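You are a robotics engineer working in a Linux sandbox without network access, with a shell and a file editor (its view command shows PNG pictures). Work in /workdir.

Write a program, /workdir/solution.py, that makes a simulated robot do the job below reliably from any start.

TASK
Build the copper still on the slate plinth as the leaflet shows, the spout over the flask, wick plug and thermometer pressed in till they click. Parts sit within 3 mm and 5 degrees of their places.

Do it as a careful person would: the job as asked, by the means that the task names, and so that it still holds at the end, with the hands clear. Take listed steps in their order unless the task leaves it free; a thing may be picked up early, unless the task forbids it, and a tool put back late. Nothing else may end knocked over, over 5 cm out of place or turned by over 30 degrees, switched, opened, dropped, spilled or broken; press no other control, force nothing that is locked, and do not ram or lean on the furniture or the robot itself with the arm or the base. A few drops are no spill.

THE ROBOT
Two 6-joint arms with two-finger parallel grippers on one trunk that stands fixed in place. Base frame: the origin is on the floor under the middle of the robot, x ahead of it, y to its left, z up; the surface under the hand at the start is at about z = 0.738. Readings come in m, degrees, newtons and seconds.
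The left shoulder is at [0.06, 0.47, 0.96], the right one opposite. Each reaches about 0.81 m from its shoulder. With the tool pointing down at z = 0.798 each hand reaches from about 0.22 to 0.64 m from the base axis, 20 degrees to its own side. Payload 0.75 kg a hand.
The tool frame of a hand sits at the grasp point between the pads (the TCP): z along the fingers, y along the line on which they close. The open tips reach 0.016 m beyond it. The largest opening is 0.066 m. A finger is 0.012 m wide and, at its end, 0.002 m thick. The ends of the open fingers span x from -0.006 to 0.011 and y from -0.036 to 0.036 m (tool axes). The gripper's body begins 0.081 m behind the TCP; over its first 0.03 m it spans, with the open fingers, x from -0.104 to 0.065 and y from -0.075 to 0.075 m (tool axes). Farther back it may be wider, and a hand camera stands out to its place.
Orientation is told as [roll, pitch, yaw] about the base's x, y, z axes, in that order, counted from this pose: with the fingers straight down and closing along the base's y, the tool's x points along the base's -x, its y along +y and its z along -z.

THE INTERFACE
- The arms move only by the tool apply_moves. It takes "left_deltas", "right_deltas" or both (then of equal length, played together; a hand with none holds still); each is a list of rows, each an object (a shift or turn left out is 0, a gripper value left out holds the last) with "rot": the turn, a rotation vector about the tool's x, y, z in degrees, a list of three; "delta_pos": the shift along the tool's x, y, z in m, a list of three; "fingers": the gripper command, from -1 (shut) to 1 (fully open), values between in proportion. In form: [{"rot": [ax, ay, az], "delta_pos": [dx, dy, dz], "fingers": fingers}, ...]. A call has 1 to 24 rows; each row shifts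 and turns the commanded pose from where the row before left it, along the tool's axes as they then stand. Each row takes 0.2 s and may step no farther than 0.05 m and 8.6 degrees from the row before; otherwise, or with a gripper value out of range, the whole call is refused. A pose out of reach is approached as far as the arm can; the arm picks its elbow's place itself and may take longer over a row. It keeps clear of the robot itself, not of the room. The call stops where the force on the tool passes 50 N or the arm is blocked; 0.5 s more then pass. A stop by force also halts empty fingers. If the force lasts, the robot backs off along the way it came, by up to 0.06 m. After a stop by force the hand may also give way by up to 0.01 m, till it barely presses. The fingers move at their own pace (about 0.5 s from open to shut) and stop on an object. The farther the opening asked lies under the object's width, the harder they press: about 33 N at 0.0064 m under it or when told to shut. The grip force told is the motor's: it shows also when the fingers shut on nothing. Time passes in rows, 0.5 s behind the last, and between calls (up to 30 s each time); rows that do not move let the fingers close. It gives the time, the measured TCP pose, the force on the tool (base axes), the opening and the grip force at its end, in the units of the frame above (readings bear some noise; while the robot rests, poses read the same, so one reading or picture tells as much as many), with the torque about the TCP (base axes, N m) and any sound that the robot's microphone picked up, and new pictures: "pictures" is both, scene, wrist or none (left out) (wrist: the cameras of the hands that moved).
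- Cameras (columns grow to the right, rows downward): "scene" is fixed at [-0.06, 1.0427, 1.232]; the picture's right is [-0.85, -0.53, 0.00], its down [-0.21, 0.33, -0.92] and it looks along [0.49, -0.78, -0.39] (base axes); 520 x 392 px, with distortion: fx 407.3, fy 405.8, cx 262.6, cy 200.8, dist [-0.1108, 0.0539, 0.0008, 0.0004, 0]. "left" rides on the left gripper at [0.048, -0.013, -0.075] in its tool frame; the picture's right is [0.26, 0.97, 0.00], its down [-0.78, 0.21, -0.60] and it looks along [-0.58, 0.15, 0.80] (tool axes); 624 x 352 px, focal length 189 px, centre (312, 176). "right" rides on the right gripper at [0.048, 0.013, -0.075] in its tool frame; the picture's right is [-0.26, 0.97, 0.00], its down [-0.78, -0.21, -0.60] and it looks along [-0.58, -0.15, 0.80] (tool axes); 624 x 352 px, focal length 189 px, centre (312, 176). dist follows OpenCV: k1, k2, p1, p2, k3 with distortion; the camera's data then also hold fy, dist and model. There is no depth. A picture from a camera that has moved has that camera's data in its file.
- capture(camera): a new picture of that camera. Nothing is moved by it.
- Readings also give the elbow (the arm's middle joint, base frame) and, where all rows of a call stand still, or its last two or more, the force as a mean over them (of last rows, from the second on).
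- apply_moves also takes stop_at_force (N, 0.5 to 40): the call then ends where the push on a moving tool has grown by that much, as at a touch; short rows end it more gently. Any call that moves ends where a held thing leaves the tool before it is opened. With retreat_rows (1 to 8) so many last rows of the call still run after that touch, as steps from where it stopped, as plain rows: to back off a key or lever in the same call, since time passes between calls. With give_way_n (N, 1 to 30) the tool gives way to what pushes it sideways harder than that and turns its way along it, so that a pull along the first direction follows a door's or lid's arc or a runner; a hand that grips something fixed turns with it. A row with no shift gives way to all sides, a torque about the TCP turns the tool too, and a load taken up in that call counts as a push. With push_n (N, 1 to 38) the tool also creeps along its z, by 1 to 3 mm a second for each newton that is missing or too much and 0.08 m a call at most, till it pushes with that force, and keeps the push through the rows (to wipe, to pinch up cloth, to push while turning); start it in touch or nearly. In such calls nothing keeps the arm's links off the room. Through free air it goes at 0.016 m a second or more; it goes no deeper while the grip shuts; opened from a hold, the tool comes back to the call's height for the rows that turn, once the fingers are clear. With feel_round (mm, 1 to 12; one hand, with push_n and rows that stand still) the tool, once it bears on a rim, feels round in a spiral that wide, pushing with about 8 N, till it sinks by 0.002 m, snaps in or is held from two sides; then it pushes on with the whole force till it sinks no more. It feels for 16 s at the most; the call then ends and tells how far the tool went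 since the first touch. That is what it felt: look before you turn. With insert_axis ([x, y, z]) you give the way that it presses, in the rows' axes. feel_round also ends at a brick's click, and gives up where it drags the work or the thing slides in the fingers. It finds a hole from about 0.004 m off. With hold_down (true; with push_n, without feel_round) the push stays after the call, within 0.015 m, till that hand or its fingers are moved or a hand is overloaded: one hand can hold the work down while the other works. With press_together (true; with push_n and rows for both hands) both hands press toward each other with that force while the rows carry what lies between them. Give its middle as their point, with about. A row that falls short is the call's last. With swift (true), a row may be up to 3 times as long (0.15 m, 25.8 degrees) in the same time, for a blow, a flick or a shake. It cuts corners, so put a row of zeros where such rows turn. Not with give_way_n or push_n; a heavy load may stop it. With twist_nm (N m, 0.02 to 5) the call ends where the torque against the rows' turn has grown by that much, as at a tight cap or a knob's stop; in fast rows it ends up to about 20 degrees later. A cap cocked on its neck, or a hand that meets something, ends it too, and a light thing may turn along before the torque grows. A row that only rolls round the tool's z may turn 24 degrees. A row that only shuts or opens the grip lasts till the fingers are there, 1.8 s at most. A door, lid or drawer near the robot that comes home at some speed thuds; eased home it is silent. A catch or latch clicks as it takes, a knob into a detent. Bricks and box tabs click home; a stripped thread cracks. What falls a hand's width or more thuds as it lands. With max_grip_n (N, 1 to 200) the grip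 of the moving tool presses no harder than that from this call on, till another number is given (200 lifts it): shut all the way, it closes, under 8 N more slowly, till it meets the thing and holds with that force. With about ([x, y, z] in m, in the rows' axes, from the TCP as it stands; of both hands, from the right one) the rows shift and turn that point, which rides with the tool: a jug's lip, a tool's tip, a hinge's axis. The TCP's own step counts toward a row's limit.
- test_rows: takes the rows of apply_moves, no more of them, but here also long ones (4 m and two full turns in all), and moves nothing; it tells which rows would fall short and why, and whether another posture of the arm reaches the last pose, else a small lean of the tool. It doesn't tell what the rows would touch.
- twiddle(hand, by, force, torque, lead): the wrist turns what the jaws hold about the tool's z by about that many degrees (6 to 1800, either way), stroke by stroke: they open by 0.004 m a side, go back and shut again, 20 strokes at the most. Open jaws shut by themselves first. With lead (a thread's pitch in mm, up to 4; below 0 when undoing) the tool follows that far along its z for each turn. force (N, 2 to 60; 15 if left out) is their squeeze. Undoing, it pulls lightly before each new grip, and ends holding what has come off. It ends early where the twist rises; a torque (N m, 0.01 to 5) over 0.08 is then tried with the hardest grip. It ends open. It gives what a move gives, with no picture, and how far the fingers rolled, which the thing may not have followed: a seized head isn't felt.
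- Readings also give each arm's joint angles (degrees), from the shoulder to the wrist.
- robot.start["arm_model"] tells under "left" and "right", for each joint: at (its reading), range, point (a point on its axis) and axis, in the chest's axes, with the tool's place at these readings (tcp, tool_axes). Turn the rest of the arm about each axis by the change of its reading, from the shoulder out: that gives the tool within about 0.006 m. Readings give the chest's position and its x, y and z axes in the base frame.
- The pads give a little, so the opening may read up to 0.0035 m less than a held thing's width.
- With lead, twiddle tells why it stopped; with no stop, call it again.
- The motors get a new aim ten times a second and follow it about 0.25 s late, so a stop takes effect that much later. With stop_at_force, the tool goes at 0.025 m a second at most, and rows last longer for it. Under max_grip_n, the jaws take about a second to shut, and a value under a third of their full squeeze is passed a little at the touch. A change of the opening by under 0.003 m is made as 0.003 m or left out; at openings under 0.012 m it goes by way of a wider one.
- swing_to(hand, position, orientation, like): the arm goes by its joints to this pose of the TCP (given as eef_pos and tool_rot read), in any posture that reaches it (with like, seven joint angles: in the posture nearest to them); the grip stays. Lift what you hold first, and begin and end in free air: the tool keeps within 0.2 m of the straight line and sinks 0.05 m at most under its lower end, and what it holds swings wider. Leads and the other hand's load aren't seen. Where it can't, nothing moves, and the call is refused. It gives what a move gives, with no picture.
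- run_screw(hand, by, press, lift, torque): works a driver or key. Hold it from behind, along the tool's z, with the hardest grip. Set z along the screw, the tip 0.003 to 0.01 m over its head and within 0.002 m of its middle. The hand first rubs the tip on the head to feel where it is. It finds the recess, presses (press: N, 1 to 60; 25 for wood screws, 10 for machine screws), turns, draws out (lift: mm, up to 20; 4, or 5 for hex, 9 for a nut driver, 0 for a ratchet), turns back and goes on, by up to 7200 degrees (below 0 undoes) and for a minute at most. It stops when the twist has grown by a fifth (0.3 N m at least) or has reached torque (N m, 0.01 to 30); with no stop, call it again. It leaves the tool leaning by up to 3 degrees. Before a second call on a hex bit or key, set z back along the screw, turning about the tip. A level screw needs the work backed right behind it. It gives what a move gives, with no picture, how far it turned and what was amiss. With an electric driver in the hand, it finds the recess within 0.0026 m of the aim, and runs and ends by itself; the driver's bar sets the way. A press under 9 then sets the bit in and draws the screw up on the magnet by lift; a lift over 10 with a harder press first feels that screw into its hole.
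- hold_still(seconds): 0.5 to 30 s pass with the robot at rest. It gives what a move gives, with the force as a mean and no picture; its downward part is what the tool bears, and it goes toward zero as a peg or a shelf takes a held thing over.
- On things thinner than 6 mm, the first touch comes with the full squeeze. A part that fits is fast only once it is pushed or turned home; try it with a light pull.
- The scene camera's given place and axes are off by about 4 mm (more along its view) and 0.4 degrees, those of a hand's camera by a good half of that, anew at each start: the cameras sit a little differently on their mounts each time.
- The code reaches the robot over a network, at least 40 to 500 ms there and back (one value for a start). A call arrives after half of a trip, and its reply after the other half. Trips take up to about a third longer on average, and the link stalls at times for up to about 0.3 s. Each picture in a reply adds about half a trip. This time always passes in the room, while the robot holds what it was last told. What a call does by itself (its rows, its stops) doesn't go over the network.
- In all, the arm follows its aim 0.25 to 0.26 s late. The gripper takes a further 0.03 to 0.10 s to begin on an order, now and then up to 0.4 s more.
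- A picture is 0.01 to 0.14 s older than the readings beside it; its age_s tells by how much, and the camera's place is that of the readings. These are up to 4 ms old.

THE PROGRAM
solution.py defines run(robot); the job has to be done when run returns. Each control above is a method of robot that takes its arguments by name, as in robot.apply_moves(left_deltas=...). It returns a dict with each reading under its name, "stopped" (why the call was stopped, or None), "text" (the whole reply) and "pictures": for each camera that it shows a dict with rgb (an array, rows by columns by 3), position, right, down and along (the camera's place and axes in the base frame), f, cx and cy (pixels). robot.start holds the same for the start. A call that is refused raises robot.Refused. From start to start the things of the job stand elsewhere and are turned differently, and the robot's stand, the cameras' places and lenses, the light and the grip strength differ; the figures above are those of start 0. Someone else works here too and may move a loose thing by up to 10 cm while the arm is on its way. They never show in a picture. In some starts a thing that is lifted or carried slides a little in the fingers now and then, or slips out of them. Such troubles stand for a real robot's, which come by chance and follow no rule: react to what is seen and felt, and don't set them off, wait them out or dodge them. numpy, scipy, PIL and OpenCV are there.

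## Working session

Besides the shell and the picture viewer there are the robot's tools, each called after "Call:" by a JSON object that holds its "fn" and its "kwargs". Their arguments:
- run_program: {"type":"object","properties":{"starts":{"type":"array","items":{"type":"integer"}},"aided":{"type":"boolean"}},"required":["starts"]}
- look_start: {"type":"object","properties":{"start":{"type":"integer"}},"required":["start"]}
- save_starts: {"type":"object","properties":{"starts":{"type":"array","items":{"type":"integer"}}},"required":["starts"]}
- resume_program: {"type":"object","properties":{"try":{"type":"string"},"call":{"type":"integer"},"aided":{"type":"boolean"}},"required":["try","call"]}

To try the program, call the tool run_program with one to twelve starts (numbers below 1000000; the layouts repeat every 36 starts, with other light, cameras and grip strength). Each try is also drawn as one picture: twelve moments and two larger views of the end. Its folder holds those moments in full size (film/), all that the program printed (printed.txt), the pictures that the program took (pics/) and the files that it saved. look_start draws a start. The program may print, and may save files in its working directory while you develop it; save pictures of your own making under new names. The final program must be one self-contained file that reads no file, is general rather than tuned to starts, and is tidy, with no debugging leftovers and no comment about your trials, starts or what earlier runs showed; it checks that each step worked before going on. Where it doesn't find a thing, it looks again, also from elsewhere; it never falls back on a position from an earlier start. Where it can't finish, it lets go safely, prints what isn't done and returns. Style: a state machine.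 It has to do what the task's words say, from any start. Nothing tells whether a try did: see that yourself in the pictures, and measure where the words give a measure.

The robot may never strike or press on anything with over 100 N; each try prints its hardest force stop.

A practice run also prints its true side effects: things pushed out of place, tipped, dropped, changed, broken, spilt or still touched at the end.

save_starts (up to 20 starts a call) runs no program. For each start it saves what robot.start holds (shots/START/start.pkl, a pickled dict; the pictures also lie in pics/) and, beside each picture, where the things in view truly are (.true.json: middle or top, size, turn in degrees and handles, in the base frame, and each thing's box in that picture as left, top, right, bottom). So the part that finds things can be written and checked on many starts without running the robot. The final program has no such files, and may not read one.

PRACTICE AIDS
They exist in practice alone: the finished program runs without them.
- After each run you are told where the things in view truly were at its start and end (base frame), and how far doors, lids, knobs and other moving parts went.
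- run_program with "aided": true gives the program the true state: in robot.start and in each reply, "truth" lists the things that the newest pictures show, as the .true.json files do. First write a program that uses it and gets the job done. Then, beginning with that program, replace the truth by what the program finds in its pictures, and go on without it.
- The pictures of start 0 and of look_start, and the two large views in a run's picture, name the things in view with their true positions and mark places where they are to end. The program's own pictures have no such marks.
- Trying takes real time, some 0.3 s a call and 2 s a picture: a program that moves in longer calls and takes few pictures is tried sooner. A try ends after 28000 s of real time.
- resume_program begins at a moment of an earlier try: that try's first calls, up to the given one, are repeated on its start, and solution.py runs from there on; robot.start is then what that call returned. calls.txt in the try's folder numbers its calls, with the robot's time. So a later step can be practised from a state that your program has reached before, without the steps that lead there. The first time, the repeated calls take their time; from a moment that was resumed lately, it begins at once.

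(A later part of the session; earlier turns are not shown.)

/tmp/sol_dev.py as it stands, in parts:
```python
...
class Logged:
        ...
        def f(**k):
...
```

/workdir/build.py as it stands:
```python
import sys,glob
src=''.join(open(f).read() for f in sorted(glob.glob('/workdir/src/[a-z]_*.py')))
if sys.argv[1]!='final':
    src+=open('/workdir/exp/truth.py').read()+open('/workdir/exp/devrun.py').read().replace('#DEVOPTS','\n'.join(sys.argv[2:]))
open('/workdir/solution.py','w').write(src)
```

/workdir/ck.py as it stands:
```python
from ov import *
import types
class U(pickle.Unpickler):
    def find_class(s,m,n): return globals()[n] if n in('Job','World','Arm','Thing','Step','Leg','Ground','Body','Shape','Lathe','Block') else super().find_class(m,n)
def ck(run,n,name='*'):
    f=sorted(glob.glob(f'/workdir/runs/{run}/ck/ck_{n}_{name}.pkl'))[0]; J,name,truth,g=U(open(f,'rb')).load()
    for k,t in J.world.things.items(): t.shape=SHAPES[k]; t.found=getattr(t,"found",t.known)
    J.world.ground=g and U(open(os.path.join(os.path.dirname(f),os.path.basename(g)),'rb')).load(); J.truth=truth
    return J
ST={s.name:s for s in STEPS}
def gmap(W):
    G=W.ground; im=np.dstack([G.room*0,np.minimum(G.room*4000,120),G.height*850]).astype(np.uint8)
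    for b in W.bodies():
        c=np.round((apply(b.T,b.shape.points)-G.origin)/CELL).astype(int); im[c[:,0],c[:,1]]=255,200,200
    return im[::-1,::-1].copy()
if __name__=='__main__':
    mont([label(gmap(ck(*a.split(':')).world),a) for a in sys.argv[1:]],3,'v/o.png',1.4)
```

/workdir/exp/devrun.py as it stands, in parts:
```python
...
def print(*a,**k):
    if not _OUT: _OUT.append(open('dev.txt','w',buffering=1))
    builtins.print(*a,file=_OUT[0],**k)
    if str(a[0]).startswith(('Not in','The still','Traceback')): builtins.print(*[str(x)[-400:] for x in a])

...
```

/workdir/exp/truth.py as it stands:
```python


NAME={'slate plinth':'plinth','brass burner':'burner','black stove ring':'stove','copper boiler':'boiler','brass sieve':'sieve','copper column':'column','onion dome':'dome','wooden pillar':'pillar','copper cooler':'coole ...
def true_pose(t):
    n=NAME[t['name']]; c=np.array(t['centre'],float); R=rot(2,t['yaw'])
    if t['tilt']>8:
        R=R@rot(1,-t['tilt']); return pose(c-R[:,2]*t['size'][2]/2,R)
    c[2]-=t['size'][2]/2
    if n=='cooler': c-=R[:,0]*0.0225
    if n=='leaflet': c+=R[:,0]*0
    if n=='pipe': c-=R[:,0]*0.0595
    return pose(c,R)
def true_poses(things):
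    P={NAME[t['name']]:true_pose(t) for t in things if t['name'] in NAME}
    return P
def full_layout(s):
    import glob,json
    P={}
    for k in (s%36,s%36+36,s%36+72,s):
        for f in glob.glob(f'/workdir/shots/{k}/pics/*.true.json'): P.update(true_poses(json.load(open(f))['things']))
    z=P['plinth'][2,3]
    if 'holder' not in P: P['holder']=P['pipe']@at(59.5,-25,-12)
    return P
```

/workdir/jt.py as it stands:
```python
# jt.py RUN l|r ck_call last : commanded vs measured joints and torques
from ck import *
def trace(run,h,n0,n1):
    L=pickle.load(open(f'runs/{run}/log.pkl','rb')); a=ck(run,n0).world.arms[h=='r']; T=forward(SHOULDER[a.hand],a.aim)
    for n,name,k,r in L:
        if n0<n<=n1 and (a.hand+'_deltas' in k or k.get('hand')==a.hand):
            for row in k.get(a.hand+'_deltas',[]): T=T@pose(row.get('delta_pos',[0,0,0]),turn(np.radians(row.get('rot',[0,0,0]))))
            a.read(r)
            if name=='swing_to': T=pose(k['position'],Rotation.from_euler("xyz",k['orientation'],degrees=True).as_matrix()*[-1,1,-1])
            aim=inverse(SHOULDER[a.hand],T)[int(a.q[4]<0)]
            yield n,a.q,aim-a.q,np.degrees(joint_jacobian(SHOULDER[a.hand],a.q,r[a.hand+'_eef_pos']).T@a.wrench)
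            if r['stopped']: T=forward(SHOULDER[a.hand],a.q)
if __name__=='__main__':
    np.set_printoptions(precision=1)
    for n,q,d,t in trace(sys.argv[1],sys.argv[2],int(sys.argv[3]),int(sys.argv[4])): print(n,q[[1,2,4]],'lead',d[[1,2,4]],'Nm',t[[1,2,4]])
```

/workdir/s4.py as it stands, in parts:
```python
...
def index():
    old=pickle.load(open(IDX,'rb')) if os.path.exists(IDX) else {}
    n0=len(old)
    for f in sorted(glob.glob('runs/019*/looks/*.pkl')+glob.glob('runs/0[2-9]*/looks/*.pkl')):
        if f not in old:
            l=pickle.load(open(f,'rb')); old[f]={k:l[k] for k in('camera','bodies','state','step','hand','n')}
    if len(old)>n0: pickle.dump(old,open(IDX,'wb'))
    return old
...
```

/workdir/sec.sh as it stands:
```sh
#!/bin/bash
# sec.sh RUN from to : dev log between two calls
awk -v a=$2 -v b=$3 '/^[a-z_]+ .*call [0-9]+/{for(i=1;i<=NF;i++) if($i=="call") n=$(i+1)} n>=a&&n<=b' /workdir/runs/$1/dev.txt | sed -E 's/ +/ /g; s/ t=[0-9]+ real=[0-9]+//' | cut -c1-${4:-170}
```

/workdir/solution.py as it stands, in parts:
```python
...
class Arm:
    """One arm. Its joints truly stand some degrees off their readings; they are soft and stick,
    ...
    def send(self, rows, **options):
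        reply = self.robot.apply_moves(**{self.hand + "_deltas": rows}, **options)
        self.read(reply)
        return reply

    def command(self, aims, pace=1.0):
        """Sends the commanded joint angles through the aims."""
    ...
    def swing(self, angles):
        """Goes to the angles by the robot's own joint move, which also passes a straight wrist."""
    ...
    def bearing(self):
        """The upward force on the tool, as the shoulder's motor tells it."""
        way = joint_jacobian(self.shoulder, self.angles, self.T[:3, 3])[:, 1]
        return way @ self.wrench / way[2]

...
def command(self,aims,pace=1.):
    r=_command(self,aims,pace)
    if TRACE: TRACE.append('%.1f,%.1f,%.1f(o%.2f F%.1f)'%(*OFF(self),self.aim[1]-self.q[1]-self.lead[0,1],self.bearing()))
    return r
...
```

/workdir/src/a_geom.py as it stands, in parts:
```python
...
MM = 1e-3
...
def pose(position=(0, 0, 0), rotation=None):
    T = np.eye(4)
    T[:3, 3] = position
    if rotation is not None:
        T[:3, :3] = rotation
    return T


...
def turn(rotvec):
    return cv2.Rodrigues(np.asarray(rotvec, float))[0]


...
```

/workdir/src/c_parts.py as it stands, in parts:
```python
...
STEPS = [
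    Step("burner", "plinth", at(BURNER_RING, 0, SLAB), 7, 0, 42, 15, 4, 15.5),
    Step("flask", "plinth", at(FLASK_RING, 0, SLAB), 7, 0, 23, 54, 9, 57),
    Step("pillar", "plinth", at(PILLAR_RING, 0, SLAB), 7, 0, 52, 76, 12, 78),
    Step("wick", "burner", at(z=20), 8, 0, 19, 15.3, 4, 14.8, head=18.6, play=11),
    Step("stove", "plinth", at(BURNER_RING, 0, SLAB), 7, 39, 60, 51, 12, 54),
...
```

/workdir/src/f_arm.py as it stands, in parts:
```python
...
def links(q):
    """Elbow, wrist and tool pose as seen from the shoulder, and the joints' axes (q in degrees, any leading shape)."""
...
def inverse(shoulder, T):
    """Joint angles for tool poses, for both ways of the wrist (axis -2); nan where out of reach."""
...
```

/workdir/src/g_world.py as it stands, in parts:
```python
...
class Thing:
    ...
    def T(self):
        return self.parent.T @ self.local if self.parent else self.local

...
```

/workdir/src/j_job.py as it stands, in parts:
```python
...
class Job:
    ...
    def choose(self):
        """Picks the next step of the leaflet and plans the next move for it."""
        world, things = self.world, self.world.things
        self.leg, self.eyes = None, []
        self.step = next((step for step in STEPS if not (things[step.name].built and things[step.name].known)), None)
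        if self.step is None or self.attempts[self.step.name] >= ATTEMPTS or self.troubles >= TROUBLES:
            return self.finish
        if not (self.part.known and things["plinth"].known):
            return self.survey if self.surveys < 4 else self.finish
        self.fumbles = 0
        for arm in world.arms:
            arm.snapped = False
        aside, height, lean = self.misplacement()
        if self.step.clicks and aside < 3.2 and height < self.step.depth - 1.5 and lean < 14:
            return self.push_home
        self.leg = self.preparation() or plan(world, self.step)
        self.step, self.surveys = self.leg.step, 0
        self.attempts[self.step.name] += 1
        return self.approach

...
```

```bash
cd /workdir && cat > z.py <<'EOF'
from jt import *
np.set_printoptions(precision=1)
D=[]
for run in [os.path.basename(f) for f in sorted(glob.glob('runs/02[1-5]_*')) if os.path.exists(f+'/ck/ck_0_begin.pkl')]:
    states=[l.split() for l in open(f'runs/{run}/dev.txt') if ' call ' in l and l[0]!=' ' and not l.startswith('TROU')]
    S=[(int(w[w.index('call')+1]),w[0],w[1]) for w in states]
    for h in 'lr':
        for n,q,d,t in trace(run,h,0,9999):
            s=[x for x in S if x[0]<n][-1]; T=links(q)[2]; D.append((run,h,n,s[1],s[2],q,d,t,T[:3,3]))
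pickle.dump(D,open('cache/leads.pkl','wb'))
big=[x for x in D if x[6][1]<-3 and x[3] not in('press','push_home')]
seen=set()
for x in big:
    k=(x[0],x[4],x[3])
    if k not in seen: seen.add(k); print(*x[:5],x[5][1:3],x[6][1:3],x[7][1:2],round(math.hypot(*x[8][:2]),2))
for lo,hi in((10,20),(20,25),(25,30),(30,40),(40,60),(60,100)):
    d=np.array([x[6] for x in D if lo<x[5][2]<hi and x[3] not in('press','push_home')]); print(lo,len(d),np.nanpercentile(d[:,2],[5,50,95]),np.nanpercentile(d[:,1],[5,50,95]))
EOF
python z.py 2>&1 | tail -40
```

```text
Traceback (most recent call last):
  File "/workdir/z.py", line 6, in <module>
    S=[(int(w[w.index('call')+1]),w[0],w[1]) for w in states]
        ~~~^^^^^^^^^^^^^^^^^^^^^^
ValueError: invalid literal for int() with base 10: 'last):'
```

```bash
cd /workdir && sed -i "s/not l.startswith('TROU')/not l.startswith('T')/" z.py && python z.py 2>&1 | tail -40
```

```text
Traceback (most recent call last):
  File "/workdir/z.py", line 8, in <module>
    for n,q,d,t in trace(run,h,0,9999):
                   ~~~~~^^^^^^^^^^^^^^
  File "/workdir/jt.py", line 8, in trace
    a.read(r)
    ~~~~~~^^^
  File "/workdir/src/f_arm.py", line 104, in read
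    self.snapped |= any(sound in str(reply.get("heard")) for sound in ("snap", "click"))
    ^^^^^^^^^^^^
AttributeError: 'Arm' object has no attribute 'snapped'
```

```bash
cd /workdir && sed -i "s/T=forward(SHOULDER\[a.hand\],a.aim)/T=forward(SHOULDER[a.hand],a.aim); a.snapped=False/" jt.py && python z.py 2>&1 | tail -40
```

```text
023_start53 r 622 insert sieve [57.4 30.6] [-3.5  2.7] [1.9] 0.71
023_start53 r 629 lower sieve [56.3 36.2] [-3.1  2.7] [0.7] 0.71
023_start53 r 757 align column [50.8 40.2] [-3.4  3.4] [0.6] 0.71
023_start53 r 770 insert column [49.7 44.8] [-3.   2.6] [0.6] 0.71
023_start53 r 840 carry dome [33.2 46.4] [-3.3  1.9] [3.1] 0.66
023_start53 r 846 align dome [45.4 46.4] [-3.7  3.3] [2.9] 0.7
023_start53 r 851 insert dome [44.8 47.2] [-3.5  2.9] [2.7] 0.7
023_start53 r 919 insert cooler [52.3 37.4] [-3.1  3.3] [1.4] 0.62
023_start53 r 927 lower cooler [53.5 36.3] [-3.5  4. ] [0.6] 0.62
023_start53 r 939 retry cooler [51.4 37.7] [-3.5  3.9] [-0.4] 0.62
023_start53 r 1135 insert thermometer [45.4 36.1] [-3.1  2.4] [0.6] 0.71
023_start64 r 870 align dome [43. 45.] [-3.3  0.6] [1.4] 0.67
023_start64 r 983 align coil [40.3 43.6] [-3.1  0. ] [2.4] 0.65
023_start64 r 986 insert coil [40.1 43.5] [-3.5  1.1] [1.5] 0.65
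023_start64 r 1041 lift pipe [50.4 46.2] [-3.5  0.5] [1.8] 0.6
023_start64 r 1107 insert pipe [40.3 43.6] [-3.2  0.5] [1.8] 0.68
023_start64 r 1117 lower pipe [39.4 48.4] [-3.2  0.6] [0.9] 0.68
023_start67 l 537 lift thermometer [62.9 36. ] [-3.2  2.2] [1.3] 0.63
024_start38 r 802 align coil [46.5 38.8] [-3.4  2.6] [1.] 0.68
024_start41 l 844 inspect pipe [-21.1 150.5] [-6.  3.] [-0.1] 0.14
024_start41 l 845 survey pipe [-21.1 150.6] [-6.  3.] [-0.1] 0.14
024_start41 l 847 finish pipe [-21.  150.5] [-25.8 -25. ] [-0.] 0.14
025_start73 r 770 align pipe [35.  47.6] [-3.1  0.8] [0.4] 0.57
025_start73 r 775 insert pipe [33.9 49.5] [-3.   0.5] [0.2] 0.57
025_start73 r 785 retry pipe [34.4 47.8] [-3.5  0.7] [2.1] 0.57
025_start73 r 816 lower pipe [33.9 50.8] [-3.3  1.5] [-0.3] 0.57
025_start73 r 1177 align thermometer [30.  52.8] [-3.   1.5] [0.] 0.57
025_start79 l 359 carry stove [61.  37.5] [-6.6 -0.4] [5.9] 0.72
025_start79 l 605 align dome [42.4 46.9] [-3.2  0.4] [1.2] 0.68
025_start79 l 609 insert dome [42. 48.] [-3.2  0.5] [1.7] 0.68
025_start79 l 705 survey cooler [33.7 60.7] [-3.3  2.1] [0.1] 0.56
025_start79 r 649 carry cooler [62.3 17.9] [-4.5  8.7] [1.1] 0.69
025_start79 r 654 align cooler [60.4 36.4] [-7.3  3.9] [0.4] 0.69
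025_start79 r 673 insert cooler [64.  21.6] [-4.8  4.3] [2.4] 0.69
10 11 [-0.4  1.5  9.5] [-5.4 -2.1 -0.7]
20 6 [-0.1  4.5  5.7] [-4.6 -2.9 -1. ]
25 27 [-1.3  1.3  4.2] [-2.6 -1.1 -0.1]
30 575 [-1.3  1.1  4. ] [-3.2 -1.2  0.3]
40 4281 [-0.9  0.5  1.6] [-2.4 -0.7  0.5]
60 4441 [-1.   0.1  1. ] [-1.8 -0.2  0.7]
```

```bash
cd /workdir && cat > z.py <<'EOF'
from jt import *
np.set_printoptions(precision=1)
D=pickle.load(open('cache/leads.pkl','rb'))
for run in ['023_start53','025_start73','025_start79','025_start72']:
    L=pickle.load(open(f'runs/{run}/log.pkl','rb'))
    for h in 'lr':
        sw=[0]+[n for n,name,k,r in L if name=='swing_to' and k['hand'][0]==h]+[9999]
        for a,b in zip(sw,sw[1:]):
            d=[x for x in D if x[0]==run and x[1]==h and a<x[2]<b and x[3] not in('press','push_home','tow')]
            if len(d)<90: continue
            q=np.array([x[5] for x in d]); T=links(q+[x[6] for x in d])[2]; w=np.sign(np.diff(q,axis=0,prepend=q[:1]))*(np.abs(np.diff(q,axis=0,prepend=q[:1]))>.3); side=(q[:,4]<0).astype(int)
            def res(p):
                aim=inverse(np.zeros(3),pose(p[:3]*MM,turn(np.radians(p[3:6])))@T)[np.arange(len(q)),side]
                return np.nan_to_num((aim-q-p[6:12]-p[12:]*w)*(w!=0)).ravel()
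            f0=least_squares(lambda p:res(np.r_[np.zeros(6),p]),np.zeros(12),loss='soft_l1',f_scale=.2); f=least_squares(res,np.zeros(18),loss='soft_l1',f_scale=.2)
            E=pose(f.x[:3]*MM,turn(np.radians(f.x[3:6])))
            print(run[4:],h,a,len(d),f'{f0.cost:.0f}>{f.cost:.0f}',(E@T[0]-T[0])[:3,3]*1e3,f.x[3:6],f.x[6:12],f.x[12:])
EOF
python z.py 2>&1 | tail -40
```

```text
start53 l 0 118 61>51 [-58.1 -27.9   7.4] [-1.  -0.7 -8.1] [-8.1 -0.9 -0.6  0.1 -0.1 -0.1] [-0.   0.6  0.5  0.2  0.2  0.1]
start53 l 654 94 11>10 [-11.9 -14.9   0.9] [ 0.1 -0.3 -1.8] [-1.7 -0.9 -0.6  0.1 -0.2 -0. ] [-0.   0.5  0.6  0.2  0.1  0.1]
start53 r 0 612 137>91 [-22.   18.3   6.3] [ 0.6 -0.7  4. ] [ 4.  -1.2 -0.4 -0.1 -0.2  0.2] [-0.   0.8  0.3  0.1  0.1  0.1]
start73 l 0 618 67>40 [2.5 1.1 8.1] [-1.1 -0.9  0.4] [ 0.4 -1.  -0.6  0.1 -0.1 -0.1] [0.  0.8 0.4 0.1 0.2 0.1]
start73 r 0 95 8>4 [ 36.7 -33.9   5. ] [ 0.5 -0.6 -7.3] [-7.5 -0.9 -0.4 -0.1 -0.  -0. ] [0.  0.7 0.4 0.2 0.3 0.2]
start73 r 171 482 51>40 [-23.3  21.9   1.3] [-0.2 -0.1  3.7] [ 3.8 -1.1 -0.7 -0.2  0.2  0. ] [0.1 0.6 0.4 0.2 0.1 0.1]
start79 l 0 175 32>25 [13.  12.4  9.1] [-0.8 -1.   2.3] [ 2.2 -1.3 -0.4  0.3 -0.1 -0.2] [0.1 0.8 0.2 0.1 0.1 0.1]
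start79 l 363 335 31>28 [-14.5 -13.2  -0.2] [ 0.1  0.2 -1.6] [-1.7 -1.2 -0.2  0.   0.  -0. ] [0.  0.7 0.3 0.1 0.1 0.1]
start79 r 0 288 60>28 [-7.6 12.5  9.9] [ 1.1 -0.8  1.5] [ 1.7 -1.2 -0.7  0.1  0.1  0.1] [0.  0.8 0.3 0.1 0.1 0. ]
start79 r 685 95 10>8 [-96.   56.5   3.4] [ 0.  -0.2  9.4] [ 9.7 -1.2 -0.7 -0.2  0.3  0.3] [0.  0.6 0.5 0.  0.2 0.1]
start72 l 0 612 32>23 [-21.6 -60.8   8.8] [-0.3 -1.2 -9.3] [-9.4 -1.2 -0.4  0.1 -0.1 -0.1] [0.1 0.8 0.4 0.1 0.2 0.1]
start72 r 0 106 15>7 [0.2 2.  8.9] [ 1.  -0.9 -0. ] [ 0.1 -1.  -0.5 -0.2 -0.1  0.2] [-0.   0.7  0.5  0.2  0.2  0.2]
start72 r 268 247 28>23 [ -1.8 -10.1  -0.3] [ 0.   0.1 -2.6] [-2.6 -1.1 -0.5  0.1 -0.   0. ] [-0.   0.8  0.3  0.2  0.2  0.1]
```

```bash
cd /workdir && sed -i "s/T=forward(SHOULDER\[a.hand\],a.aim); a.snapped/T=forward(SHOULDER[a.hand],a.aim+np.array([0,-1,-.4,0,0,0])*(n0==0)); a.snapped/" jt.py && cat >> jt.py <<'EOF'
def tau(q):
    e,w,T,_=links(q); u=np.array([math.cos(math.radians(q[0])),math.sin(math.radians(q[0])),0]); a=math.radians(q[1])
    return 9.81*(.7926*(.0207*math.cos(a)+.226*math.sin(a))+1.444*e@u+.35/.3*(w-e)@u+.067/.2*(T[:3,3]-w)@u)
def alldata(pat):
  D=[]
  for run in [os.path.basename(f) for f in sorted(glob.glob(f'runs/{pat}')) if os.path.exists(f+'/ck/ck_0_begin.pkl')]:
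    states=[l.split() for l in open(f'runs/{run}/dev.txt') if ' call ' in l and l[0]!=' ' and not l.startswith('T')]
    S=[(int(w[w.index('call')+1]),w[0],w[1]) for w in states]
    for h in 'lr':
        last=None
        for n,q,d,t in trace(run,h,0,9999):
            s=[x for x in S if x[0]<n][-1]; T=links(q)[2]; D.append((run,h,n,s[1],s[2],q,d,t,T[:3,3],q-(q if last is None else last))); last=q
  return D
EOF
cat > z.py <<'EOF'
from jt import *
np.set_printoptions(precision=1)
D=alldata('02[1-5]_*'); pickle.dump(D,open('cache/leads.pkl','wb'))
LD=('lift','carry','align','insert','retry')
for p in [s.name for s in STEPS]:
    d=[x for x in D if x[4]==p and x[3] in LD]; r=lambda x:math.hypot(*x[8][:2])
    up=[x for x in d if x[9][1]<-1]; dn=[x for x in d if x[9][1]>1]
    print(p,'N up/down %.1f %.1f'%(np.median([x[7][1]/r(x) for x in up]),np.median([x[7][1]/r(x) for x in dn])),*[f'{x[0][-2:]}:{tau(x[5]):.1f}/{r(x):.2f}/{x[6][1]:.1f}' for x in {y[0]:y for y in sorted(up,key=lambda x:tau(x[5]))}.values() if tau(x[5])>8.7])
for run in sorted({x[0] for x in D}):
    o=[]
    for h in 'lr':
        d=[x for x in D if x[0]==run and x[1]==h and x[3] in('survey','approach','release','inspect')]
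        up=np.array([(tau(x[5]),x[6][1],x[7][1]) for x in d if x[9][1]<-1]); dn=np.array([(tau(x[5]),x[6][1],x[7][1]) for x in d if x[9][1]>1])
        o+=[h,*[np.array([np.polyval(np.polyfit(a[:,0],a[:,k],1),t) for k,t in((1,5),(1,9),(2,9))]) for a in(up,dn)],round(up[:,0].max(),1)]
    print(run[-2:],*o)
EOF
python z.py 2>&1 | tail -40
```

```text
burner N up/down 3.1 0.2 75:8.8/0.58/-3.0 38:9.4/0.71/-2.9 57:8.9/0.64/-2.7
flask N up/down 2.4 -0.5 78:8.7/0.65/-2.6 79:9.1/0.62/-2.5
pillar N up/down 2.7 0.5 38:9.3/0.68/-2.3 78:9.2/0.68/-3.1 72:8.9/0.64/-2.7
wick N up/down 2.2 -0.5 57:9.6/0.72/-2.6 79:9.1/0.62/-2.6 38:9.1/0.66/-2.8 41:8.9/0.69/-2.7
stove N up/down 3.8 0.7 79:9.6/0.73/-3.6 53:8.9/0.66/-3.1
boiler N up/down 4.3 1.3 67:9.1/0.68/-3.3 53:9.2/0.69/-3.4 64:9.4/0.70/-2.5
sieve N up/down 2.2 -0.0 40:8.8/0.55/-2.8 64:9.0/0.68/-3.5 48:9.2/0.69/-2.7 38:9.3/0.71/-1.9
column N up/down 2.9 0.8 64:8.9/0.68/-2.1 73:9.0/0.62/-2.9 53:9.7/0.74/-2.7
dome N up/down 3.7 -0.3 64:9.3/0.69/-2.5
cooler N up/down 3.4 0.6 79:9.5/0.67/-24.0 53:8.9/0.62/-4.2 38:9.1/0.68/-2.8
coil N up/down 3.3 1.0 46:9.4/0.69/-2.8 38:8.9/0.68/-4.1
pipe N up/down 3.0 -0.5 64:8.7/0.60/-2.7 46:9.0/0.65/-2.9 53:9.0/0.70/-3.4 72:8.7/0.66/-2.4 67:9.4/0.73/-3.2
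thermometer N up/down 1.8 -0.1 72:9.4/0.71/-2.3 46:9.0/0.65/-3.0 67:9.3/0.63/-3.7
38 l [-1.7 -2.5  0. ] [-0.3 -1.1  0.9] 7.7 r [-1.9 -2.6  0.8] [-0.7 -1.1  0.3] 9.1
46 l [-2.1 -3.   0.6] [-0.7 -0.8  0.5] 8.9 r [-1.7 -2.4  1.1] [-0.2 -0.6 -0.4] 9.2
48 l [-1.7 -2.6  0.4] [-0.4 -0.7  0.3] 8.5 r [-1.7 -2.5  1.2] [-0.3 -0.5  0.1] 8.6
57 l [-1.8 -2.9  0.4] [-0.3 -0.8  0.8] 7.7 r [-1.5 -2.3  0.4] [-0.3 -0.6  0.5] 8.6
64 l [-1.3 -2.1  0.2] [-0.3 -0.6  0.6] 7.7 r [-1.9 -3.1  0.6] [-0.5 -1.   0.4] 7.7
38 l [-1.7 -2.7  0.3] [-0.3 -0.7  0.4] 9.2 r [-1.8 -2.8  0.7] [-0.3 -0.8  0.1] 9.6
53 l [-1.6 -2.5  0.7] [-0.2 -0.5  0.2] 9.5 r [-1.9 -2.8  0.7] [nan nan 0.2] 9.4
57 l [-1.8 -2.9  0.4] [-0.2 -0.7  0.8] 7.7 r [-1.7 -2.6  0.7] [-0.3 -0.5 -0.2] 9.6
64 l [-1.6 -2.5  0.4] [-0.3 -0.4  0.5] 8.5 r [-1.6 -2.5  0.9] [-0.2 -0.6  0.1] 9.4
67 l [-1.9 -2.7  1.2] [-0.4 -1.   0.5] 7.7 r [-1.8 -2.8  0.8] [-0.2 -0.9  0.1] 9.1
37 l [-1.7 -2.7  0.6] [-0.3 -0.5  1. ] 8.8 r [-1.7 -2.7  1. ] [-0.3 -0.8  0.5] 8.5
38 l [-1.4 -2.7  0.9] [-0.3 -0.4 -0.4] 9.4 r [-1.7 -2.7  0.7] [-0.6 -0.9 -0.4] 9.7
40 l [-1.9 -2.9  1.2] [-0.3 -0.6  0.8] 7.7 r [-1.6 -2.6  0.7] [-0.  -0.3  0.5] 8.9
41 l [-2.  -2.7  0.4] [-0.4 -0.8  0.4] 9.2 r [-1.5 -2.6  0.6] [-0.1 -0.5  0.7] 9.0
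57 l [-1.7 -2.7  0.1] [-0.  -0.5  0.7] 8.9 r [-1.6 -2.6  0.1] [-0.1 -0.6  0.6] 9.6
72 l [-1.9 -2.8  1.1] [-0.6 -0.8  0.4] 8.0 r [-1.5 -2.4  1.2] [-0.1 -0.3 -0. ] 9.1
73 l [-1.7 -2.7  0.6] [-0.2 -0.5  0.9] 8.8 r [-1.7 -2.6  0.6] [-0.3 -0.9  0.4] 8.6
75 l [-2.  -2.9  0.2] [-0.4 -1.2  0.9] 7.7 r [-1.8 -2.8  1.2] [-0.2 -0.5  0.1] 9.6
78 l [-1.8 -2.7  1.1] [-0.5 -0.9  0.1] 9.3 r [-1.4 -2.4  0.7] [-0.2 -0.4  0.3] 8.4
79 l [-1.8 -2.6  0.5] [-0.4 -0.8  0.2] 9.0 r [-1.7 -2.6  0.5] [-0.1 -0.5  0.2] 8.7
```

```bash
cd /workdir && python build.py final && cat >> solution.py <<'EOF'
import pickle
np.set_printoptions(precision=1, suppress=True, linewidth=170)
def run(robot):
    a=Arm(robot,'left',0); a.swing(a.angles); q0=a.q.copy()
    def go(d,n=4,pace=1.):
        a.command([q0+d],pace); o=[a.q[1]]
        for i in range(n): r=a.send([{'delta_pos':[0,0,0]}]*3); o.append(a.q[1])
        print(d,'aim',round(a.aim[1],1),np.array(o),a.wrench[:3])
    go([0,-10,0,0,0,0],6)
    go([0,-3,0,0,0,0],1)
    go([0,-10,0,0,0,0],6,.2)
    go([0,-3,0,0,0,0],1)
    robot.hold_still(seconds=30)
    go([0,-10,0,0,0,0],6)
    go([0,-3,-22,0,22,0],1)
    go([0,-10,-22,0,22,0],4)
    go([0,-3,-22,0,50,0],1)
    go([0,-10,-22,0,50,0],4)
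    go([0,-3,-22,0,80,0],1)
    go([0,-10,-22,0,80,0],4)
    go([0,-60,-22,0,80,0],2)
    robot.hold_still(seconds=30);robot.hold_still(seconds=30);robot.hold_still(seconds=30)
    go([0,-20,0,0,0,0],0)
    go([0,-3,0,0,0,0],0)
    go([0,-10,0,0,0,0],6)
EOF
```

```text
(no output)
```

Call:
{"fn": "resume_program", "kwargs": {"try": "025_start79", "call": 356}}

```text
start 79: the program crashed; ended at 524 s after 3 calls; force stops 0; side effects: still stove is still touched; picture: runs/026_start79/film.png
truly, at the start (base frame, m): slate plinth middle [0.494, 0.022, 0.759], turned 86.0 degrees; brass burner middle [0.342, 0.085, 0.759], turned -8.0 degrees; black stove ring middle [0.636, 0.022, 0.774], turned -132.0 degrees; copper boiler middle [0.593, 0.241, 0.785], turned 78.0 degrees; brass sieve middle [0.386, 0.278, 0.763], turned -62.0 degrees; copper column middle [0.577, 0.359, 0.77], turned -59.0 degrees; onion dome middle [0.345, 0.376, 0.777], turned -41.0 degrees; wooden pillar middle [0.325, -0.017, 0.786], turned 133.0 degrees; copper cooler middle [0.321, -0.421, 0.787], turned -16.0 degrees; cooling coil middle [0.38, -0.26, 0.792], turned 60.0 degrees; receiving flask middle [0.617, -0.466, 0.776], turned 133.0 degrees; swan neck pipe middle [0.507, -0.338, 0.798], turned -94.0 degrees; wick plug middle [0.637, -0.259, 0.755], turned -176.0 degrees; round thermometer middle [0.598, -0.198, 0.759], turned 49.0 degrees; pipe holder middle [0.482, -0.336, 0.778], turned -94.0 degrees; knurled spindle middle [0.508, 0.495, 0.796], turned -96.0 degrees
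truly, at the end (base frame, m): slate plinth middle [0.494, 0.023, 0.759], turned 86.0 degrees; brass burner middle [0.488, -0.063, 0.779], turned -30.0 degrees; black stove ring middle [0.635, 0.023, 0.774], turned -132.0 degrees; copper boiler middle [0.593, 0.241, 0.785], turned 78.0 degrees; brass sieve middle [0.386, 0.278, 0.763], turned -62.0 degrees; copper column middle [0.577, 0.359, 0.77], turned -59.0 degrees; onion dome middle [0.345, 0.376, 0.777], turned -41.0 degrees; wooden pillar middle [0.497, 0.058, 0.806], turned 151.0 degrees; copper cooler middle [0.321, -0.421, 0.787], turned -16.0 degrees; cooling coil middle [0.38, -0.26, 0.792], turned 60.0 degrees; receiving flask middle [0.502, 0.131, 0.796], turned -154.0 degrees; swan neck pipe middle [0.507, -0.338, 0.798], turned -94.0 degrees; wick plug middle [0.488, -0.063, 0.799], turned 174.0 degrees; round thermometer middle [0.598, -0.198, 0.759], turned 49.0 degrees; leaflet middle [0.779, 0.299, 0.878], turned -94.0 degrees; pipe holder middle [0.482, -0.336, 0.778], turned -94.0 degrees
Traceback (most recent call last):
  File "solution.py", line 2544, in run
    go([0,-10,0,0,0,0],6)
    ~~^^^^^^^^^^^^^^^^^^^
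  File "solution.py", line 2541, in go
    a.command([q0+d],pace); o=[a.q[1]]
    ~~~~~~~~~^^^^^^^^^^^^^
  File "solution.py", line 835, in command
    raise Trouble(f"the {self.hand} arm fell short ({reply['stopped'] or 'out of reach'})")
<run_path>.Trouble: the left arm fell short (stopped in row 3 (left hand): the arm was blocked; the commanded pose is now the measured one)
```

```bash
cd /workdir && python build.py final && cat >> solution.py <<'EOF'
import pickle
np.set_printoptions(precision=1, suppress=True, linewidth=170)
def run(robot):
    a=Arm(robot,'left',0); a.swing(a.angles); q0=a.q.copy()
    def go(d,n=4,pace=1.):
        o=[]
        try:
            for q in np.linspace(a.aim,q0+d,n+1)[1:]: a.command([q],pace); o.append(f'{a.aim[1]:.0f}:{a.q[1]:.1f}({-a.bearing():.0f})')
            for i in range(2): r=a.send([{'delta_pos':[0,0,0]}]*8); o.append(f'{a.q[1]:.1f}')
        except Trouble as t: o.append(f'T {a.q[1]:.1f}')
        print(d[1:5],*o)
    go([0,-9,0,0,0,0],9)
    go([0,-3,0,0,0,0],1)
    robot.hold_still(seconds=30)
    go([0,-9,0,0,0,0],6)
    go([0,-3,-22,0,22,0],1)
    go([0,-9,-22,0,22,0],6)
    go([0,-3,-22,0,50,0],1)
    go([0,-9,-22,0,50,0],6)
    go([0,-3,-22,0,80,0],1)
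    go([0,-9,-22,0,80,0],6)
    go([0,-60,-22,0,80,0],6)
    robot.hold_still(seconds=30);robot.hold_still(seconds=30);robot.hold_still(seconds=30)
    go([0,-20,0,0,0,0],1)
    go([0,-3,0,0,0,0],1)
    go([0,-9,0,0,0,0],6)
    go([0,-3,0,0,0,0],1)
    go([0,-19,0,0,0,0],1)
EOF
```

```text
(no output)
```

Call:
{"fn": "resume_program", "kwargs": {"try": "025_start79", "call": 356}}

```text
start 79: the program ran to its end; ended at 758 s after 87 calls; force stops 0; side effects: still stove is still touched; picture: runs/027_start79/film.png
truly, at the start (base frame, m): slate plinth middle [0.494, 0.022, 0.759], turned 86.0 degrees; brass burner middle [0.342, 0.085, 0.759], turned -8.0 degrees; black stove ring middle [0.636, 0.022, 0.774], turned -132.0 degrees; copper boiler middle [0.593, 0.241, 0.785], turned 78.0 degrees; brass sieve middle [0.386, 0.278, 0.763], turned -62.0 degrees; copper column middle [0.577, 0.359, 0.77], turned -59.0 degrees; onion dome middle [0.345, 0.376, 0.777], turned -41.0 degrees; wooden pillar middle [0.325, -0.017, 0.786], turned 133.0 degrees; copper cooler middle [0.321, -0.421, 0.787], turned -16.0 degrees; cooling coil middle [0.38, -0.26, 0.792], turned 60.0 degrees; receiving flask middle [0.617, -0.466, 0.776], turned 133.0 degrees; swan neck pipe middle [0.507, -0.338, 0.798], turned -94.0 degrees; wick plug middle [0.637, -0.259, 0.755], turned -176.0 degrees; round thermometer middle [0.598, -0.198, 0.759], turned 49.0 degrees; pipe holder middle [0.482, -0.336, 0.778], turned -94.0 degrees; knurled spindle middle [0.508, 0.495, 0.796], turned -96.0 degrees
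truly, at the end (base frame, m): slate plinth middle [0.494, 0.023, 0.759], turned 86.0 degrees; brass burner middle [0.488, -0.063, 0.779], turned -30.0 degrees; black stove ring middle [0.636, 0.024, 0.789], turned -133.0 degrees; copper boiler middle [0.593, 0.241, 0.785], turned 78.0 degrees; brass sieve middle [0.386, 0.278, 0.763], turned -62.0 degrees; copper column middle [0.577, 0.359, 0.77], turned -59.0 degrees; onion dome middle [0.345, 0.376, 0.777], turned -41.0 degrees; wooden pillar middle [0.497, 0.058, 0.806], turned 151.0 degrees; copper cooler middle [0.321, -0.421, 0.787], turned -16.0 degrees; cooling coil middle [0.38, -0.26, 0.792], turned 60.0 degrees; receiving flask middle [0.537, 0.101, 0.799], turned -163.0 degrees; swan neck pipe middle [0.507, -0.338, 0.798], turned -94.0 degrees; wick plug middle [0.488, -0.063, 0.799], turned 174.0 degrees; round thermometer middle [0.598, -0.198, 0.759], turned 49.0 degrees; leaflet middle [0.779, 0.299, 0.878], turned -94.0 degrees; pipe holder middle [0.482, -0.336, 0.778], turned -94.0 degrees
[-9, 0, 0, 0] 65:65.6(-4) 64:65.5(-2) 63:65.3(3) 62:64.3(3) 61:63.9(4) 60:62.8(3) 59:61.8(3) 58:60.6(3) 57:59.9(3) 59.9 59.9
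[-3, 0, 0, 0] 63:63.7(0) 63.9 63.9
[-9, 0, 0, 0] 62:64.0(1) 61:63.9(3) 60:62.6(2) 59:61.8(3) 58:60.8(4) 57:60.1(4) 60.1 60.1
[-3, -22, 0, 22] 63:64.3(1) 64.3 64.3
[-9, -22, 0, 22] 62:64.9(2) 61:64.4(4) 60:64.0(2) 59:66.0(5) 58:62.3(4) 57:60.4(2) 60.4 60.4
[-3, -22, 0, 50] 63:63.6(1) 63.6 63.6
[-9, -22, 0, 50] 62:64.2(3) 61:64.4(2) 60:63.2(2) 59:63.2(1) 58:64.7(4) 57:63.4(4) 63.1 63.1
[-3, -22, 0, 80] 63:65.2(-2) 65.2 65.2
[-9, -22, 0, 80] 62:65.1(1) 61:64.1(3) 60:62.4(2) 59:61.9(3) 58:60.7(1) 57:59.9(3) 59.8 59.8
[-60, -22, 0, 80] 48:49.5(2) 40:41.1(3) 31:34.6(3) 23:23.2(0) 14:13.5(2) 6:4.9(3) 4.9 4.9
[-20, 0, 0, 0] 46:46.0(-0) 46.0 46.0
[-3, 0, 0, 0] 63:63.5(1) 63.6 63.6
[-9, 0, 0, 0] 62:63.5(3) 61:63.6(3) 60:63.0(4) 59:61.9(3) 58:61.3(4) 57:60.4(5) 60.4 60.4
[-3, 0, 0, 0] 63:63.7(0) 63.7 63.7
[-19, 0, 0, 0] T 64.1
```

```bash
cd /workdir && python build.py final && cat >> solution.py <<'EOF'
import pickle
np.set_printoptions(precision=1, suppress=True, linewidth=170)
def run(robot):
    a=Arm(robot,'left',0); a.swing(a.angles); q0=a.q.copy(); e=np.eye(6)[1]
    def slow(d):
        for q in np.linspace(a.aim,q0+d*e,2+int(abs(a.aim[1]-q0[1]-d)))[1:]: a.command([q])
    for rows in (16,11,8,6,5,4,3):
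        slow(-7); slow(-3); slow(-5.5); b=a.q[1]
        try: a.command(np.linspace(a.aim,a.aim-8*e,rows+1)[1:]); t=''
        except Trouble: t='T'
        c=a.q[1]; a.send([{'delta_pos':[0,0,0]}]*8); print(f'{8/rows:.2f}/row from {b:.1f} aim {a.aim[1]:.1f} got {c:.1f} {a.q[1]:.1f}',t)
    for step in (1,1.5,2,2.5,3,3.4):
        slow(-7); slow(-3); slow(-7); b=a.q[1]
        try: a.command([a.aim-step*e]); t=''
        except Trouble: t='T'
        c=a.q[1]; a.send([{'delta_pos':[0,0,0]}]*8); print(f'step {step} from {b:.1f} aim {a.aim[1]:.1f} got {c:.1f} {a.q[1]:.1f}',t)
EOF
```

```text
(no output)
```

Call:
{"fn": "resume_program", "kwargs": {"try": "025_start79", "call": 356}}

```text
start 79: the program ran to its end; ended at 723 s after 213 calls; force stops 0; side effects: still stove is still touched; picture: runs/028_start79/film.png
truly, at the start (base frame, m): slate plinth middle [0.494, 0.022, 0.759], turned 86.0 degrees; brass burner middle [0.342, 0.085, 0.759], turned -8.0 degrees; black stove ring middle [0.636, 0.022, 0.774], turned -132.0 degrees; copper boiler middle [0.593, 0.241, 0.785], turned 78.0 degrees; brass sieve middle [0.386, 0.278, 0.763], turned -62.0 degrees; copper column middle [0.577, 0.359, 0.77], turned -59.0 degrees; onion dome middle [0.345, 0.376, 0.777], turned -41.0 degrees; wooden pillar middle [0.325, -0.017, 0.786], turned 133.0 degrees; copper cooler middle [0.321, -0.421, 0.787], turned -16.0 degrees; cooling coil middle [0.38, -0.26, 0.792], turned 60.0 degrees; receiving flask middle [0.617, -0.466, 0.776], turned 133.0 degrees; swan neck pipe middle [0.507, -0.338, 0.798], turned -94.0 degrees; wick plug middle [0.637, -0.259, 0.755], turned -176.0 degrees; round thermometer middle [0.598, -0.198, 0.759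], turned 49.0 degrees; pipe holder middle [0.482, -0.336, 0.778], turned -94.0 degrees; knurled spindle middle [0.508, 0.495, 0.796], turned -96.0 degrees
truly, at the end (base frame, m): slate plinth middle [0.494, 0.023, 0.759], turned 86.0 degrees; brass burner middle [0.488, -0.063, 0.779], turned -30.0 degrees; black stove ring middle [0.646, 0.014, 0.827], turned -133.0 degrees; copper boiler middle [0.593, 0.241, 0.785], turned 78.0 degrees; brass sieve middle [0.386, 0.278, 0.763], turned -62.0 degrees; copper column middle [0.577, 0.359, 0.77], turned -59.0 degrees; onion dome middle [0.345, 0.376, 0.777], turned -41.0 degrees; wooden pillar middle [0.497, 0.058, 0.806], turned 151.0 degrees; copper cooler middle [0.321, -0.421, 0.787], turned -16.0 degrees; cooling coil middle [0.38, -0.26, 0.792], turned 60.0 degrees; receiving flask middle [0.502, 0.131, 0.796], turned -154.0 degrees; swan neck pipe middle [0.507, -0.338, 0.798], turned -94.0 degrees; wick plug middle [0.488, -0.063, 0.799], turned 174.0 degrees; round thermometer middle [0.598, -0.198, 0.759], turned 49.0 degrees; leaflet middle [0.779, 0.299, 0.878], turned -94.0 degrees; pipe holder middle [0.482, -0.336, 0.778], turned -94.0 degrees
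0.50/row from 63.4 aim 52.1 got 55.4 55.3 
0.73/row from 63.5 aim 52.1 got 55.0 55.0 
1.00/row from 63.4 aim 52.1 got 55.5 55.5 
1.33/row from 63.9 aim 52.1 got 56.0 56.0 
1.60/row from 64.2 aim 52.1 got 55.8 55.8 
2.00/row from 64.5 aim 52.1 got 56.3 56.3 
2.67/row from 64.4 aim 52.1 got 56.2 56.2 
step 1 from 62.2 aim 57.6 got 61.5 61.5 
step 1.5 from 62.4 aim 57.1 got 60.9 60.9 
step 2 from 62.4 aim 56.6 got 60.6 60.6 
step 2.5 from 62.6 aim 56.1 got 60.3 60.2 
step 3 from 63.2 aim 55.6 got 60.3 59.2 
step 3.4 from 62.9 aim 55.2 got 62.2 62.2
```

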